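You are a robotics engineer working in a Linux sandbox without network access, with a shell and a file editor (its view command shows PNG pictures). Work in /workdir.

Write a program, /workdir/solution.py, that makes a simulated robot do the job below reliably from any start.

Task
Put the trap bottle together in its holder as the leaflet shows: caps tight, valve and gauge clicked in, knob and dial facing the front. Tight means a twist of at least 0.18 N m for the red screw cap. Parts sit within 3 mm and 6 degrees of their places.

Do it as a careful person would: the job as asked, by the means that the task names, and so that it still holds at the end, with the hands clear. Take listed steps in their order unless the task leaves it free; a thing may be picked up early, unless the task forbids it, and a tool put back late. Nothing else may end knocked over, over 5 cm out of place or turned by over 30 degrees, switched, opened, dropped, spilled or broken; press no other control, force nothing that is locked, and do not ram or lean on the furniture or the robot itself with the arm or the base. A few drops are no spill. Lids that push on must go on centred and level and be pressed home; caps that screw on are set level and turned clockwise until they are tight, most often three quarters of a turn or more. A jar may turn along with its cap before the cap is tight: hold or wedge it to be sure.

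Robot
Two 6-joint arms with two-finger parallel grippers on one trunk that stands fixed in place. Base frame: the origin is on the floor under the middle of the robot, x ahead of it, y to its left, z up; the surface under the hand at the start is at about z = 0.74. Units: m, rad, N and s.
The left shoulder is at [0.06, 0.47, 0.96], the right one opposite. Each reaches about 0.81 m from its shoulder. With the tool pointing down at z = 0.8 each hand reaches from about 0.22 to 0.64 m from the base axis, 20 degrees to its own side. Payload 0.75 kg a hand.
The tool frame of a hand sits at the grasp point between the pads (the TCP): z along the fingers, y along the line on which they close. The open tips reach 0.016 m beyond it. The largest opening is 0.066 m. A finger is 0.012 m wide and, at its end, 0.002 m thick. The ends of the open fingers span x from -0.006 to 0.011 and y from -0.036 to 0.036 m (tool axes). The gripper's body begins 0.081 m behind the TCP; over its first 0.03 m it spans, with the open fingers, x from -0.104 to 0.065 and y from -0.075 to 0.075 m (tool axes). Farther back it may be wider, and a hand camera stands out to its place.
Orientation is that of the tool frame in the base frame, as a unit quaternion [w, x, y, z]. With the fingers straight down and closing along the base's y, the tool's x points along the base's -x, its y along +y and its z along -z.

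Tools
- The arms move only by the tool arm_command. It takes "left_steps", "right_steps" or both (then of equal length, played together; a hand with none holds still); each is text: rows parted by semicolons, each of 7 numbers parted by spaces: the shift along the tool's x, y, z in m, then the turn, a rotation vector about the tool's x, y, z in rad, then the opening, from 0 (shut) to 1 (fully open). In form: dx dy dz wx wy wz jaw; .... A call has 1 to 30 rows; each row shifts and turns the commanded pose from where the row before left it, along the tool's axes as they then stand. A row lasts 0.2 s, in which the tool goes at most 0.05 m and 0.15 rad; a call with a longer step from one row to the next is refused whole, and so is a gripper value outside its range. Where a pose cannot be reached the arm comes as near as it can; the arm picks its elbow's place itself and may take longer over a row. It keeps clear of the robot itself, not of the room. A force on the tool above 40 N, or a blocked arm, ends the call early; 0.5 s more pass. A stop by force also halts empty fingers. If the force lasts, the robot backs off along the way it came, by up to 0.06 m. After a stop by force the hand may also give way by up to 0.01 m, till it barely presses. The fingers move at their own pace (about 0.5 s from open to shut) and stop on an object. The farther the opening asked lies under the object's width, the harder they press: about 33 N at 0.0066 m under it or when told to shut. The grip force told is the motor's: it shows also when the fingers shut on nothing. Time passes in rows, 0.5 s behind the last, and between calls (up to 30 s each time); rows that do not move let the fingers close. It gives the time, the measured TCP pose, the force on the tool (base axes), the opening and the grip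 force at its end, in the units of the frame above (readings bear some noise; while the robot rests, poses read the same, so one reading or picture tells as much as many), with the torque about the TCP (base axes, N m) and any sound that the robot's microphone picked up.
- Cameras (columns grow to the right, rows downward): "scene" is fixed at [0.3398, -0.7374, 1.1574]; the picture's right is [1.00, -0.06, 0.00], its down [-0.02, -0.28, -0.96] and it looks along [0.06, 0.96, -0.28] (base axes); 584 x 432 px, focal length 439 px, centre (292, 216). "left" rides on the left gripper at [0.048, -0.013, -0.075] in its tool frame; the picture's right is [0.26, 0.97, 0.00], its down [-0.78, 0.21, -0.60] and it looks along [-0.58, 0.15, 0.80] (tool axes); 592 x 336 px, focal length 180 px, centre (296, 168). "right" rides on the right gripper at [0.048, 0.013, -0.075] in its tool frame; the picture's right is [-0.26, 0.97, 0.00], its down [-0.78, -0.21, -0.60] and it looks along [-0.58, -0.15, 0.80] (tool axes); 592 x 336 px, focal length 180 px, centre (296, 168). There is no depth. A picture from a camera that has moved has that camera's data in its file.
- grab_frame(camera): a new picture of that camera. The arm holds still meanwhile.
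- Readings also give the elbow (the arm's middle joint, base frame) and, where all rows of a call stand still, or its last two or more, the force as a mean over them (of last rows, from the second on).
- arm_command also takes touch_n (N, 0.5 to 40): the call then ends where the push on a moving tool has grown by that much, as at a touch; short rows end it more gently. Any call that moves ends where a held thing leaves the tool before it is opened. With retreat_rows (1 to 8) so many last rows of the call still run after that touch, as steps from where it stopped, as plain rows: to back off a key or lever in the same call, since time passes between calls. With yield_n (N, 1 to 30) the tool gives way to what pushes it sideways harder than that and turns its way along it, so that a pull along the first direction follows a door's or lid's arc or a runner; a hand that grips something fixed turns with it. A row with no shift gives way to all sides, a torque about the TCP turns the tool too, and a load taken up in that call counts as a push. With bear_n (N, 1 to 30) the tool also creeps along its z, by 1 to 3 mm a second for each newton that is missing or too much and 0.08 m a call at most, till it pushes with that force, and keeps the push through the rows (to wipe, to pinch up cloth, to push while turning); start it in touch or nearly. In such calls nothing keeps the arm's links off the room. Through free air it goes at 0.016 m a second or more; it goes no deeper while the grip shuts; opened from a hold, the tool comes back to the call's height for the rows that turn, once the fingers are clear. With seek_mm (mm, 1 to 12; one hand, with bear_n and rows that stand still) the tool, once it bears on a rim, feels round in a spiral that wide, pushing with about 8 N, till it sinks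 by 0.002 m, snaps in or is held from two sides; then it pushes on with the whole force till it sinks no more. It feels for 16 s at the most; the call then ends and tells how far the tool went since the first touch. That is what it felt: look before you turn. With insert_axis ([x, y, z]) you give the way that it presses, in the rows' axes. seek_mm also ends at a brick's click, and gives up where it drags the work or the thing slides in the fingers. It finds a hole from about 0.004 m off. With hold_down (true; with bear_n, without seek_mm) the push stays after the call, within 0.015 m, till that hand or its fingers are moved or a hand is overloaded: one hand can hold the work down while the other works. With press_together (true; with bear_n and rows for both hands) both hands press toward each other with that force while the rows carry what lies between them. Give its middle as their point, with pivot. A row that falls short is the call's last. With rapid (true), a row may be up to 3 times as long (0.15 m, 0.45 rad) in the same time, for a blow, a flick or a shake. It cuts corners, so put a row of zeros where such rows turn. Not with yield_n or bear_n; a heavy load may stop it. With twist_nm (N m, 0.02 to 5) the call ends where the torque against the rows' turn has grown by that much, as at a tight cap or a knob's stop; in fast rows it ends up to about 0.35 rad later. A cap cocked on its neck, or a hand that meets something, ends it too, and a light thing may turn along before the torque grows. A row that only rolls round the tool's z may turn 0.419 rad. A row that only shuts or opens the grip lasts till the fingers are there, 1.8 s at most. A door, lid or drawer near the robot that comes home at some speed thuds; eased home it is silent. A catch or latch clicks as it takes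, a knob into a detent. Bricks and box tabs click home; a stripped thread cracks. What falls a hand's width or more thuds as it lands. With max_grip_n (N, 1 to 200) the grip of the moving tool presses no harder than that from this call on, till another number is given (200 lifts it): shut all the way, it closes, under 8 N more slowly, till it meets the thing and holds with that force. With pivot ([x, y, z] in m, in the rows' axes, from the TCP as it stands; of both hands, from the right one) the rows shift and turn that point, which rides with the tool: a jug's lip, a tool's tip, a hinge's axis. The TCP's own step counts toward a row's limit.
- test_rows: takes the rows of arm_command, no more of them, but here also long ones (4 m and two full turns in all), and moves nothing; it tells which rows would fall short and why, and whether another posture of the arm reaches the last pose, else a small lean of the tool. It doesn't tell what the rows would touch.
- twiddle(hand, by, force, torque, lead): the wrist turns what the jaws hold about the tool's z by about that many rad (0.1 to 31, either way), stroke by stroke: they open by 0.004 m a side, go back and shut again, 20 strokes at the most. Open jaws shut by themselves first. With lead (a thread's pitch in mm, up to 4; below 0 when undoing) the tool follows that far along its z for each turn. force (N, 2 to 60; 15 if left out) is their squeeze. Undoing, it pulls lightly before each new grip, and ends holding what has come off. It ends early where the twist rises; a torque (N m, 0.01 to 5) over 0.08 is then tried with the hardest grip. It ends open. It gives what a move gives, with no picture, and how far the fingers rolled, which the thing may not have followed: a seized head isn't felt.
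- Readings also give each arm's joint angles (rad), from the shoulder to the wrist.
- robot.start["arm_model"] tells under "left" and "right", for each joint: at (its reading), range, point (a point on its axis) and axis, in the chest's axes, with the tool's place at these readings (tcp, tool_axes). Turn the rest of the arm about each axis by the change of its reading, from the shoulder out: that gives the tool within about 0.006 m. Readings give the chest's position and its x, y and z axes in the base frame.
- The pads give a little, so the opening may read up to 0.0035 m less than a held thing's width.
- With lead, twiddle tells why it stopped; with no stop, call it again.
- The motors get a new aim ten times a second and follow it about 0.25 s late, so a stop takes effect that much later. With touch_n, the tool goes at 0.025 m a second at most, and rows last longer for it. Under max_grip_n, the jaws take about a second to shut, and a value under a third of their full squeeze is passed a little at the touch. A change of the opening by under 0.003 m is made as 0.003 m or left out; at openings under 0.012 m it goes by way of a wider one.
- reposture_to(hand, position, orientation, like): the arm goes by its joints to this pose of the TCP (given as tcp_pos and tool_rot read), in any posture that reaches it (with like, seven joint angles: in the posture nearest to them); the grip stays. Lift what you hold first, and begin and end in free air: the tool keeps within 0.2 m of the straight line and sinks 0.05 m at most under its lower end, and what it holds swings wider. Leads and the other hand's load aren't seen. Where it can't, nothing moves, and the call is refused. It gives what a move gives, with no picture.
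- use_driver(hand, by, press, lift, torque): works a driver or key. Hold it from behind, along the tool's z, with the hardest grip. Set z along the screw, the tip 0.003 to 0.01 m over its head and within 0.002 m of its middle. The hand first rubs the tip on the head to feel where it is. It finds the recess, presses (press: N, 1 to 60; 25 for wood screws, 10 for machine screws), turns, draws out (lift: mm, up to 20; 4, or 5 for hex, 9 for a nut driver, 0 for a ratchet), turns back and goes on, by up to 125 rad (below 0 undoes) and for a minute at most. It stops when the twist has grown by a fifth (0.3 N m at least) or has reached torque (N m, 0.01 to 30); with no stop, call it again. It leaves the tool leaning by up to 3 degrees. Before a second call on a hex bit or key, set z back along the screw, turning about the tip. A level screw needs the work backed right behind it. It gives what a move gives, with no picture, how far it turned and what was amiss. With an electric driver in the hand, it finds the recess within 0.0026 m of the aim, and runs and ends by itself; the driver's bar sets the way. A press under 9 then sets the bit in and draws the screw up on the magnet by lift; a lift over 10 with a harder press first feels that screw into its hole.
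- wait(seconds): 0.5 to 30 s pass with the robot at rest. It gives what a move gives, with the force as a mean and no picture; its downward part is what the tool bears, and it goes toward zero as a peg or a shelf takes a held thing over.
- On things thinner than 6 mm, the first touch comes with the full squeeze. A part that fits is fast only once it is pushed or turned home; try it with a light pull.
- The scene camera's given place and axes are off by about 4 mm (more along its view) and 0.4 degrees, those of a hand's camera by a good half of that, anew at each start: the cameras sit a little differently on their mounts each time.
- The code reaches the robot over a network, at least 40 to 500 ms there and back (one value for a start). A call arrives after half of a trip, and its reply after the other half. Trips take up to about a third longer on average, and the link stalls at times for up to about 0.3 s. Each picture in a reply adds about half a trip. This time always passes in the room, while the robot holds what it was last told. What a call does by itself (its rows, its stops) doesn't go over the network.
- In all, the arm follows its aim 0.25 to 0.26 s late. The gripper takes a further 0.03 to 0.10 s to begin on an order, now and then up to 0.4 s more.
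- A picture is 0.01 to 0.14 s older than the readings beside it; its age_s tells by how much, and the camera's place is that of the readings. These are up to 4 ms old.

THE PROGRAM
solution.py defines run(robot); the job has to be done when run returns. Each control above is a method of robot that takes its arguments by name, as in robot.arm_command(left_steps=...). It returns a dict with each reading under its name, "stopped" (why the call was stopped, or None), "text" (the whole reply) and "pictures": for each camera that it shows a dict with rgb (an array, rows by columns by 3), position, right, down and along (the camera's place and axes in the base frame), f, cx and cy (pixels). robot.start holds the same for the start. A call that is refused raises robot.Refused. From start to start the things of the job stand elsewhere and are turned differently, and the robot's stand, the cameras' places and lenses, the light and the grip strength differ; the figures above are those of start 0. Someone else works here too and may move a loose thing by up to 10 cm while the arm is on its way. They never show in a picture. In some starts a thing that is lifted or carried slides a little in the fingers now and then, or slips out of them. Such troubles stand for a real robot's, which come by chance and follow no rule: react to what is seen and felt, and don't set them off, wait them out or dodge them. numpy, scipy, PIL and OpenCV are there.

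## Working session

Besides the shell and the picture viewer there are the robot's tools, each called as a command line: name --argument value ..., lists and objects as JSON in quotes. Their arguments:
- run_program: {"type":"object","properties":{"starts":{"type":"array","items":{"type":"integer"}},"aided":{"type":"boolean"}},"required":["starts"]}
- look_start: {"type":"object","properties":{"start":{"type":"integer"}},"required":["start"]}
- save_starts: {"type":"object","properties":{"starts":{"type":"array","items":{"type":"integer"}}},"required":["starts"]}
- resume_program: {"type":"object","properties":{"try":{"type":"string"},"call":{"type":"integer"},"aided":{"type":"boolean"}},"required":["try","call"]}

Start 0 reads:
clock: 0.0
left_tcp_pos: [0.2972, 0.7433, 1.0026]
left_tool_rot: [-0.009, -0.002, 1.0, -0.011]
left_contact_force: [-0.3, -0.4, -0.5]
left_ft_torque: [-0.03, 0.0, -0.02]
left_finger_gap: 0.066
left_finger_force: 0.1
left_joint angles: [-0.855, 0.042, 0.0, 1.712, 0.0, 1.415, -0.853]
left_elbow: [0.1072, 0.5249, 1.2571]
right_tcp_pos: [0.3358, -0.1082, 1.0114]
right_tool_rot: [-0.005, -0.002, 1.0, -0.009]
right_contact_force: [0.1, 0.0, -0.6]
right_ft_torque: [-0.01, 0.01, 0.0]
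right_finger_gap: 0.066
right_finger_force: 0.0
right_joint angles: [0.92, 0.351, 0.0, 1.255, -0.002, 1.557, 0.916]
right_elbow: [0.1562, -0.3428, 1.221]
chest position: [-0.0002, -0.0, 0.9601]
chest axes: [[1.0, 0.0, 0.0], [0.0, 1.0, 0.0], [0.0, 0.0, 1.0]]
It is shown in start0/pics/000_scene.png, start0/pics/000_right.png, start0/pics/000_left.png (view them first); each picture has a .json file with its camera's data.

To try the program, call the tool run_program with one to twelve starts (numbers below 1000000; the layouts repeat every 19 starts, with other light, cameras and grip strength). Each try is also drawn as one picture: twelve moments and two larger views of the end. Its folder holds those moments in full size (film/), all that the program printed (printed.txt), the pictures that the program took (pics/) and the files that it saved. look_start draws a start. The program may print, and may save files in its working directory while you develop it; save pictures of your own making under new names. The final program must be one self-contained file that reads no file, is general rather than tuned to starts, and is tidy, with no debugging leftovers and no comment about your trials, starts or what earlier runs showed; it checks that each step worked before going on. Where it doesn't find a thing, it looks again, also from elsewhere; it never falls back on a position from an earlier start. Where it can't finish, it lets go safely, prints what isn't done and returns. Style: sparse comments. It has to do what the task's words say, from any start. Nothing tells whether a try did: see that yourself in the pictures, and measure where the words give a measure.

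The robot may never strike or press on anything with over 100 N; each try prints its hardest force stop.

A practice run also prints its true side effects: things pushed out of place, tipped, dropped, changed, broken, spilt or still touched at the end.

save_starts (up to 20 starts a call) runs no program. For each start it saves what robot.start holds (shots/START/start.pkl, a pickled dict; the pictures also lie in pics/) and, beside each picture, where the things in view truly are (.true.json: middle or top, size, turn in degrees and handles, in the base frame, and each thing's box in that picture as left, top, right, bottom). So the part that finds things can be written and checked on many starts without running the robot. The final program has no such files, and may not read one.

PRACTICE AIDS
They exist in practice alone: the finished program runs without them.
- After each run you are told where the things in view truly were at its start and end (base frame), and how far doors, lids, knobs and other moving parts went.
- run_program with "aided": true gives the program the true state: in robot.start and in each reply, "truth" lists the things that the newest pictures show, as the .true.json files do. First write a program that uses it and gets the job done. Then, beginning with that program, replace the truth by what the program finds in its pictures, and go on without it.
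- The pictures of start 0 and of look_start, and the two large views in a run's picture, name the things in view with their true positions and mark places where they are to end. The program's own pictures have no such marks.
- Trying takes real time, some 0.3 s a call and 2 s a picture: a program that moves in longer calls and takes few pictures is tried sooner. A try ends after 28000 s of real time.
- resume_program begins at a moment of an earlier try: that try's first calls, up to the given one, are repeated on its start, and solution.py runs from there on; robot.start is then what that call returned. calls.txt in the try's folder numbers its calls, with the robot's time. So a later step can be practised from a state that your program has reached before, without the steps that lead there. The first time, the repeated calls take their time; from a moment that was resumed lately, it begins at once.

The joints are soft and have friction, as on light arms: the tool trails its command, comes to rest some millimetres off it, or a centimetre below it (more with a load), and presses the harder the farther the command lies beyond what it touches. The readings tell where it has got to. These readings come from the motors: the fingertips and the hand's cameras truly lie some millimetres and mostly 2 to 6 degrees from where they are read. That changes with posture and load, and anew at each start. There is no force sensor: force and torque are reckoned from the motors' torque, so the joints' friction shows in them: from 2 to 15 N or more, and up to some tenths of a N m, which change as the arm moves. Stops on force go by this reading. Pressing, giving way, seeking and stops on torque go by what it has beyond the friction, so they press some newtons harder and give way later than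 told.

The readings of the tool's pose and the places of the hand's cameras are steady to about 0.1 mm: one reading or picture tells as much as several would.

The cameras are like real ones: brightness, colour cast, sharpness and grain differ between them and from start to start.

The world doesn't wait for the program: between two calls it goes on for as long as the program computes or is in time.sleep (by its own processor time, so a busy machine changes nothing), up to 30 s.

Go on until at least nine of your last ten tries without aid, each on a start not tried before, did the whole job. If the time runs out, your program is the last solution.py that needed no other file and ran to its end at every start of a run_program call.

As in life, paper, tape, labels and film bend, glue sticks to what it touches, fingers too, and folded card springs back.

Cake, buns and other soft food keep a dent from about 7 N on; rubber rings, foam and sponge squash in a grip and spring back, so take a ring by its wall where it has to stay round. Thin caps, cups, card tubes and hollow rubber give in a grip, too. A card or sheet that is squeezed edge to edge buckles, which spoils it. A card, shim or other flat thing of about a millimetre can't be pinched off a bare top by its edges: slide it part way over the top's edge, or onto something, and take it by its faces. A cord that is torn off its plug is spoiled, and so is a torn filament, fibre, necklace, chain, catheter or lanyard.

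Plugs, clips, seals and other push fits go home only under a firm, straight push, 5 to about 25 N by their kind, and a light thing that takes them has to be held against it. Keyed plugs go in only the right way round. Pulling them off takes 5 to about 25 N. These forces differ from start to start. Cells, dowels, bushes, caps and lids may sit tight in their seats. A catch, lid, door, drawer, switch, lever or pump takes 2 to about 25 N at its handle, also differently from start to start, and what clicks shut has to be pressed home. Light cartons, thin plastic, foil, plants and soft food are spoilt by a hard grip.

```bash
cd /workdir; ls -laR . | head -50; cat start0/pics/*.json
```

```text
.:
total 16
drwxr-xr-x  4 agent agent 4096 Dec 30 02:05 .
drwxr-xr-x 22 root  root  4096 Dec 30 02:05 ..
drwxr-xr-x  2 agent agent 4096 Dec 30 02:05 pics
drwxr-xr-x  3 agent agent 4096 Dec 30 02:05 start0

./pics:
total 8
drwxr-xr-x 2 agent agent 4096 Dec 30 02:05 .
drwxr-xr-x 4 agent agent 4096 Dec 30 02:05 ..

./start0:
total 12
drwxr-xr-x 3 agent agent 4096 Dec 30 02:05 .
drwxr-xr-x 4 agent agent 4096 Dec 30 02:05 ..
drwxr-xr-x 2 agent agent 4096 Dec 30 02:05 pics

./start0/pics:
total 976
drwxr-xr-x 2 agent agent   4096 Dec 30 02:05 .
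drwxr-xr-x 3 agent agent   4096 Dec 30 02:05 ..
-rw-r--r-- 1 agent agent    197 Jan  1  1970 000_left.json
-rw-r--r-- 1 agent agent 278429 Jan  1  1970 000_left.png
-rw-r--r-- 1 agent agent    201 Jan  1  1970 000_right.json
-rw-r--r-- 1 agent agent 326878 Jan  1  1970 000_right.png
-rw-r--r-- 1 agent agent    198 Jan  1  1970 000_scene.json
-rw-r--r-- 1 agent agent 369781 Jan  1  1970 000_scene.png
{"position": [0.2509, 0.7311, 1.0786], "right": [-0.2608, 0.9653, -0.0147], "down": [0.7857, 0.221, 0.5779], "along": [0.5611, 0.1391, -0.816], "f": 179.9, "cx": 296.0, "cy": 168.0, "age_s": 0.048}{"position": [0.2888, -0.0952, 1.0856], "right": [0.2511, 0.9678, -0.0187], "down": [0.7832, -0.1918, 0.5915], "along": [0.5689, -0.1631, -0.8061], "f": 179.9, "cx": 296.0, "cy": 168.0, "age_s": 0.027}{"position": [0.3398, -0.7374, 1.1574], "right": [0.9981, -0.0616, 0.0], "down": [-0.0174, -0.2827, -0.9591], "along": [0.0591, 0.9572, -0.2832], "f": 439.2, "cx": 292.0, "cy": 216.0, "age_s": 0.11}
```

View /workdir/start0/pics/000_scene.png

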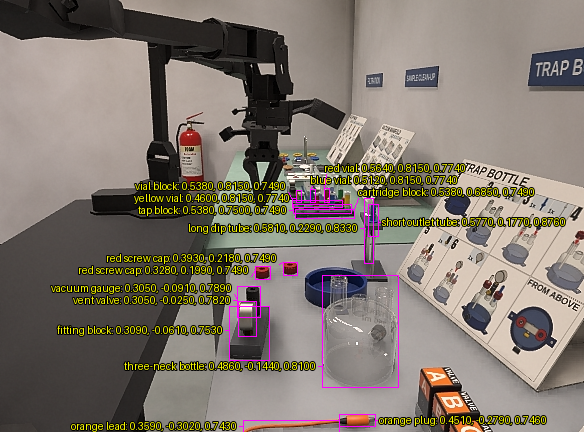

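View /workdir/start0/pics/000_right.png

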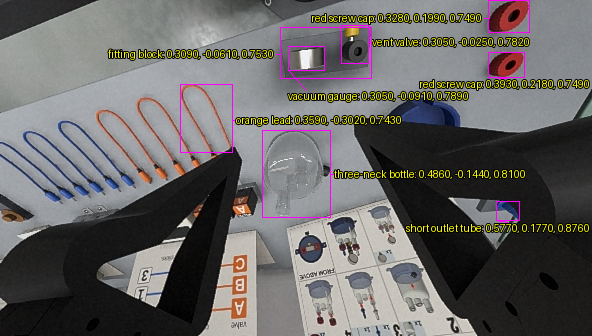

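View /workdir/start0/pics/000_left.png

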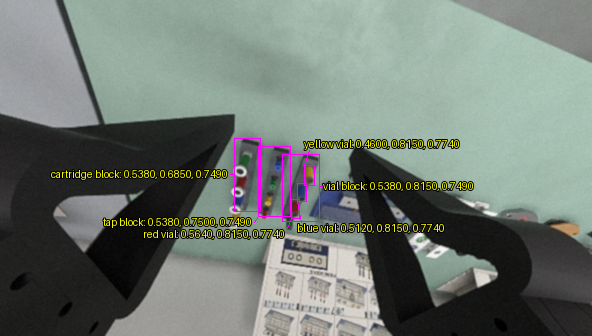

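save_starts --starts '[0,1,2,3,4,5,6,7,8,9,10,11,12,13,14,15,16,17,18]'

```text
shots/0: start.pkl, pics/000_scene.true.json, pics/000_right.true.json, pics/000_left.true.json
shots/1: start.pkl, pics/000_scene.true.json, pics/000_right.true.json, pics/000_left.true.json
shots/2: start.pkl, pics/000_scene.true.json, pics/000_right.true.json, pics/000_left.true.json
shots/3: start.pkl, pics/000_scene.true.json, pics/000_right.true.json, pics/000_left.true.json
shots/4: start.pkl, pics/000_scene.true.json, pics/000_right.true.json, pics/000_left.true.json
shots/5: start.pkl, pics/000_scene.true.json, pics/000_right.true.json, pics/000_left.true.json
shots/6: start.pkl, pics/000_scene.true.json, pics/000_right.true.json, pics/000_left.true.json
shots/7: start.pkl, pics/000_scene.true.json, pics/000_right.true.json, pics/000_left.true.json
shots/8: start.pkl, pics/000_scene.true.json, pics/000_right.true.json, pics/000_left.true.json
shots/9: start.pkl, pics/000_scene.true.json, pics/000_right.true.json, pics/000_left.true.json
shots/10: start.pkl, pics/000_scene.true.json, pics/000_right.true.json, pics/000_left.true.json
shots/11: start.pkl, pics/000_scene.true.json, pics/000_right.true.json, pics/000_left.true.json
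shots/12: start.pkl, pics/000_scene.true.json, pics/000_right.true.json, pics/000_left.true.json
shots/13: start.pkl, pics/000_scene.true.json, pics/000_right.true.json, pics/000_left.true.json
shots/14: start.pkl, pics/000_scene.true.json, pics/000_right.true.json, pics/000_left.true.json
shots/15: start.pkl, pics/000_scene.true.json, pics/000_right.true.json, pics/000_left.true.json
shots/16: start.pkl, pics/000_scene.true.json, pics/000_right.true.json, pics/000_left.true.json
shots/17: start.pkl, pics/000_scene.true.json, pics/000_right.true.json, pics/000_left.true.json
shots/18: start.pkl, pics/000_scene.true.json, pics/000_right.true.json, pics/000_left.true.json
```

```bash
cd /workdir; ls -R shots | head -40; nproc; free -g; python3 -c "import cv2, scipy, numpy; print(cv2.__version__, scipy.__version__, numpy.__version__)"; pip list 2>/dev/null
```

```text
shots:
0
1
10
11
12
13
14
15
16
17
18
2
3
4
5
6
7
8
9

shots/0:
pics
start.pkl

shots/0/pics:
000_left.json
000_left.png
000_left.true.json
000_right.json
000_right.png
000_right.true.json
000_scene.json
000_scene.png
000_scene.true.json

shots/1:
pics
start.pkl

2
               total        used        free      shared  buff/cache   available
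Mem:               3           0           3           0           0           3
Swap:              0           0           0
4.12.0 1.16.1 2.3.5
```

```bash
cd /workdir; cat shots/0/pics/000_scene.true.json; echo; cat shots/0/pics/000_right.true.json; echo; python3 -c "
import pickle
d=pickle.load(open('shots/0/start.pkl','rb'))
for k,v in d.items():
    if k=='pictures':
        for c,p in v.items(): print(c,{a:(b.shape if hasattr(b,'shape') and a=='rgb' else b) for a,b in p.items()})
    else: print(k,repr(v))
"
```

```text
{"time_s": 0.0, "things": [{"name": "three-neck bottle", "centre": [0.486, -0.144, 0.81], "size": [0.113, 0.14, 0.14], "yaw": 141.0, "tilt": 0, "foot_top_z": [0.74, 0.88], "box": [322, 275, 398, 387]}, {"name": "long dip tube", "centre": [0.581, 0.229, 0.833], "size": [0.023, 0.023, 0.158], "yaw": -95.0, "tilt": 0, "foot_top_z": [0.754, 0.912], "box": [364, 198, 373, 263]}, {"name": "short outlet tube", "centre": [0.577, 0.177, 0.876], "size": [0.023, 0.023, 0.072], "yaw": -95.0, "tilt": 0, "foot_top_z": [0.84, 0.912], "box": [368, 204, 378, 236]}, {"name": "red screw cap", "centre": [0.328, 0.199, 0.749], "size": [0.034, 0.034, 0.019], "yaw": -49.0, "tilt": 0, "foot_top_z": [0.74, 0.759], "box": [255, 266, 270, 279]}, {"name": "red screw cap", "centre": [0.393, 0.218, 0.749], "size": [0.034, 0.034, 0.019], "yaw": -49.0, "tilt": 0, "foot_top_z": [0.74, 0.759], "box": [283, 262, 297, 275]}, {"name": "vent valve", "centre": [0.305, -0.025, 0.782], "size": [0.024, 0.04, 0.067], "yaw": -97.0, "tilt": 0, "foot_top_z": [0.749, 0.816], "box": [237, 286, 260, 317]}, {"name": "vacuum gauge", "centre": [0.305, -0.091, 0.789], "size": [0.048, 0.022, 0.068], "yaw": -97.0, "tilt": 0, "foot_top_z": [0.755, 0.823], "box": [238, 301, 256, 336]}, {"name": "fitting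 block", "centre": [0.309, -0.061, 0.753], "size": [0.13, 0.05, 0.026], "yaw": -97.0, "tilt": 0, "foot_top_z": [0.74, 0.766], "box": [229, 306, 269, 360]}, {"name": "yellow vial", "centre": [0.46, 0.815, 0.774], "size": [0.019, 0.019, 0.06], "yaw": -90.0, "tilt": 0, "foot_top_z": [0.744, 0.804], "box": [296, 190, 301, 202]}, {"name": "blue vial", "centre": [0.512, 0.815, 0.774], "size": [0.019, 0.019, 0.06], "yaw": -90.0, "tilt": 0, "foot_top_z": [0.744, 0.804], "box": [310, 189, 315, 202]}, {"name": "orange lead", "centre": [0.359, -0.302, 0.743], "corners": [[0.307, -0.284, 0.742], [0.307, -0.321, 0.742], [0.429, -0.326, 0.746], [0.429, -0.279, 0.746]], "top_z": 0.747, "box": [243, 420, 339, 432]}, {"name": "orange plug", "centre": [0.451, -0.279, 0.746], "size": [0.013, 0.013, 0.048], "yaw": 90.0, "tilt": 90, "foot_top_z": [0.74, 0.753], "box": [339, 414, 375, 426]}, {"name": "tap block", "centre": [0.538, 0.75, 0.749], "size": [0.034, 0.2, 0.018], "yaw": -90.0, "tilt": 0, "foot_top_z": [0.74, 0.758], "box": [293, 204, 351, 213]}, {"name": "cartridge block", "centre": [0.538, 0.685, 0.749], "size": [0.034, 0.2, 0.018], "yaw": -90.0, "tilt": 0, "foot_top_z": [0.74, 0.758], "box": [295, 209, 354, 218]}, {"name": "vial block", "centre": [0.538, 0.815, 0.749], "size": [0.034, 0.2, 0.018], "yaw": -90.0, "tilt": 0, "foot_top_z": [0.74, 0.758], "box": [292, 200, 342, 207]}, {"name": "red vial", "centre": [0.564, 0.815, 0.774], "size": [0.019, 0.019, 0.06], "yaw": -90.0, "tilt": 0, "foot_top_z": [0.744, 0.804], "box": [324, 188, 329, 202]}]}
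{"time_s": 0.0, "things": [{"name": "three-neck bottle", "centre": [0.486, -0.144, 0.81], "size": [0.113, 0.14, 0.14], "yaw": 141.0, "tilt": 0, "foot_top_z": [0.74, 0.88], "box": [262, 130, 330, 217]}, {"name": "long dip tube", "centre": [0.581, 0.229, 0.833], "size": [0.023, 0.023, 0.158], "yaw": -95.0, "tilt": 0, "foot_top_z": [0.754, 0.912]}, {"name": "short outlet tube", "centre": [0.577, 0.177, 0.876], "size": [0.023, 0.023, 0.072], "yaw": -95.0, "tilt": 0, "foot_top_z": [0.84, 0.912], "box": [496, 201, 519, 220]}, {"name": "red screw cap", "centre": [0.328, 0.199, 0.749], "size": [0.034, 0.034, 0.019], "yaw": -49.0, "tilt": 0, "foot_top_z": [0.74, 0.759], "box": [488, 0, 529, 32]}, {"name": "red screw cap", "centre": [0.393, 0.218, 0.749], "size": [0.034, 0.034, 0.019], "yaw": -49.0, "tilt": 0, "foot_top_z": [0.74, 0.759], "box": [488, 52, 524, 77]}, {"name": "vent valve", "centre": [0.305, -0.025, 0.782], "size": [0.024, 0.04, 0.067], "yaw": -97.0, "tilt": 0, "foot_top_z": [0.749, 0.816], "box": [341, 25, 368, 63]}, {"name": "vacuum gauge", "centre": [0.305, -0.091, 0.789], "size": [0.048, 0.022, 0.068], "yaw": -97.0, "tilt": 0, "foot_top_z": [0.755, 0.823], "box": [288, 46, 324, 70]}, {"name": "fitting block", "centre": [0.309, -0.061, 0.753], "size": [0.13, 0.05, 0.026], "yaw": -97.0, "tilt": 0, "foot_top_z": [0.74, 0.766], "box": [280, 27, 371, 78]}, {"name": "yellow vial", "centre": [0.46, 0.815, 0.774], "size": [0.019, 0.019, 0.06], "yaw": -90.0, "tilt": 0, "foot_top_z": [0.744, 0.804]}, {"name": "blue vial", "centre": [0.512, 0.815, 0.774], "size": [0.019, 0.019, 0.06], "yaw": -90.0, "tilt": 0, "foot_top_z": [0.744, 0.804]}, {"name": "orange lead", "centre": [0.359, -0.302, 0.743], "corners": [[0.307, -0.284, 0.742], [0.307, -0.321, 0.742], [0.429, -0.326, 0.746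], [0.429, -0.279, 0.746]], "top_z": 0.747, "box": [180, 84, 232, 152]}, {"name": "orange plug", "centre": [0.451, -0.279, 0.746], "size": [0.013, 0.013, 0.048], "yaw": 90.0, "tilt": 90, "foot_top_z": [0.74, 0.753]}, {"name": "tap block", "centre": [0.538, 0.75, 0.749], "size": [0.034, 0.2, 0.018], "yaw": -90.0, "tilt": 0, "foot_top_z": [0.74, 0.758]}, {"name": "cartridge block", "centre": [0.538, 0.685, 0.749], "size": [0.034, 0.2, 0.018], "yaw": -90.0, "tilt": 0, "foot_top_z": [0.74, 0.758]}, {"name": "vial block", "centre": [0.538, 0.815, 0.749], "size": [0.034, 0.2, 0.018], "yaw": -90.0, "tilt": 0, "foot_top_z": [0.74, 0.758]}, {"name": "red vial", "centre": [0.564, 0.815, 0.774], "size": [0.019, 0.019, 0.06], "yaw": -90.0, "tilt": 0, "foot_top_z": [0.744, 0.804]}]}
stopped None
text 'clock: 0.0\nleft_tcp_pos: [0.2972, 0.7433, 1.0026]\nleft_tool_rot: [-0.009, -0.002, 1.0, -0.011]\nleft_contact_force: [-0.3, -0.4, -0.5]\nleft_ft_torque: [-0.03, 0.0, -0.02]\nleft_finger_gap: 0.066\nleft_finger_force: 0.1\nleft_joint angles: [-0.855, 0.042, 0.0, 1.712, 0.0, 1.415, -0.853]\nleft_elbow: [0.1072, 0.5249, 1.2571]\nright_tcp_pos: [0.3358, -0.1082, 1.0114]\nright_tool_rot: [-0.005, -0.002, 1.0, -0.009]\nright_contact_force: [0.1, 0.0, -0.6]\nright_ft_torque: [-0.01, 0.01, 0.0]\nright_finger_gap: 0.066\nright_finger_force: 0.0\nright_joint angles: [0.92, 0.351, 0.0, 1.255, -0.002, 1.557, 0.916]\nright_elbow: [0.1562, -0.3428, 1.221]\nchest position: [-0.0002, -0.0, 0.9601]\nchest axes: [[1.0, 0.0, 0.0], [0.0, 1.0, 0.0], [0.0, 0.0, 1.0]]'
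clock 0.0
left_tcp_pos [0.2972, 0.7433, 1.0026]
left_tool_rot [-0.009, -0.002, 1.0, -0.011]
left_contact_force [-0.3, -0.4, -0.5]
left_ft_torque [-0.03, 0.0, -0.02]
left_finger_gap 0.066
left_finger_force 0.1
left_joint angles [-0.855, 0.042, 0.0, 1.712, 0.0, 1.415, -0.853]
left_elbow [0.1072, 0.5249, 1.2571]
right_tcp_pos [0.3358, -0.1082, 1.0114]
right_tool_rot [-0.005, -0.002, 1.0, -0.009]
right_contact_force [0.1, 0.0, -0.6]
right_ft_torque [-0.01, 0.01, 0.0]
right_finger_gap 0.066
right_finger_force 0.0
right_joint angles [0.92, 0.351, 0.0, 1.255, -0.002, 1.557, 0.916]
right_elbow [0.1562, -0.3428, 1.221]
chest position [-0.0002, -0.0, 0.9601]
chest axes [[1.0, 0.0, 0.0], [0.0, 1.0, 0.0], [0.0, 0.0, 1.0]]
scene {'position': array([ 0.3398, -0.7374,  1.1574]), 'right': array([ 0.9981, -0.0616,  0.    ]), 'down': array([-0.0174, -0.2827, -0.9591]), 'along': array([ 0.0591,  0.9572, -0.2832]), 'f': 439.2, 'cx': 292.0, 'cy': 216.0, 'age_s': 0.11, 'rgb': (432, 584, 3)}
right {'position': array([ 0.2888, -0.0952,  1.0856]), 'right': array([ 0.2511,  0.9678, -0.0187]), 'down': array([ 0.7832, -0.1918,  0.5915]), 'along': array([ 0.5689, -0.1631, -0.8061]), 'f': 179.9, 'cx': 296.0, 'cy': 168.0, 'age_s': 0.027, 'rgb': (336, 592, 3)}
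left {'position': array([0.2509, 0.7311, 1.0786]), 'right': array([-0.2608,  0.9653, -0.0147]), 'down': array([0.7857, 0.221 , 0.5779]), 'along': array([ 0.5611,  0.1391, -0.816 ]), 'f': 179.9, 'cx': 296.0, 'cy': 168.0, 'age_s': 0.048, 'rgb': (336, 592, 3)}
arm_model {'left': {'at': [-0.85591, 0.04276, 0.0, 1.71182, -0.00035, 1.41494, -0.85329], 'range': [[-3.05433, 3.05433], [-1.81514, 1.22173], [0.0, 0.0], [0.03491, 3.10669], [-3.05433, 3.05433], [-1.8326, 2.19911], [-3.05433, 3.05433]], 'point': [[0.06, 0.47, -0.048], [0.06, 0.47, 0.0], [0.06, 0.47, 0.0], [0.1074, 0.5246, 0.2972], [0.2363, 0.6731, 0.2606], [0.3008, 0.7473, 0.2424], [0.2988, 0.7451, 0.1377]], 'axis': [[0.0, 0.0, -1.0], [-0.7551, 0.6556, 0.0], [0.0, 0.0, 0.0], [-0.7551, 0.6556, 0.0], [-0.6446, -0.7424, 0.1827], [-0.7551, 0.6556, 0.0003], [0.0185, 0.0208, 0.9996]], 'slides': [False, False, False, False, False, False, False], 'tcp': [0.2971, 0.7432, 0.0427], 'tool_axes': [[-0.9998, -0.0031, 0.0178], [-0.0035, 0.9998, -0.0208], [-0.0177, -0.0208, -0.9996]]}, 'right': {'at': [0.92049, 0.35099, 0.0, 1.25419, -0.00175, 1.55683, 0.91612], 'range': [[-3.05433, 3.05433], [-1.81514, 1.22173], [0.0, 0.0], [0.03491, 3.10669], [-3.05433, 3.05433], [-1.8326, 2.19911], [-3.05433, 3.05433]], 'point': [[0.06, -0.47, -0.0481], [0.06, -0.47, 0.0], [0.06, -0.47, 0.0], [0.1563, -0.3434, 0.2612], [0.2773, -0.1843, 0.2544], [0.3378, -0.1048, 0.251], [0.3367, -0.1066, 0.1462]], 'axis': [[0.0, 0.0, 1.0], [-0.7959, 0.6055, 0.0], [0.0, 0.0, 0.0], [-0.7959, 0.6055, 0.0], [0.6051, 0.7954, -0.0343], [-0.7959, 0.6054, -0.0017], [-0.011, -0.0172, -0.9998]], 'slides': [False, False, False, False, False, False, False], 'tcp': [0.3357, -0.1082, 0.0513], 'tool_axes': [[-0.9999, -0.0034, 0.0102], [-0.0036, 0.9998, -0.0171], [-0.0102, -0.0172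, -0.9998]]}}
```

```bash
cd /workdir; mkdir -p v; python3 -c "
from PIL import Image
im=Image.open('shots/0/pics/000_scene.png'); im.resize((im.width*3,im.height*3),Image.LANCZOS).save('v/a.png')
im=Image.open('shots/0/pics/000_right.png'); im.resize((im.width*3,im.height*3),Image.LANCZOS).save('v/b.png')
"
```

```text
(no output)
```

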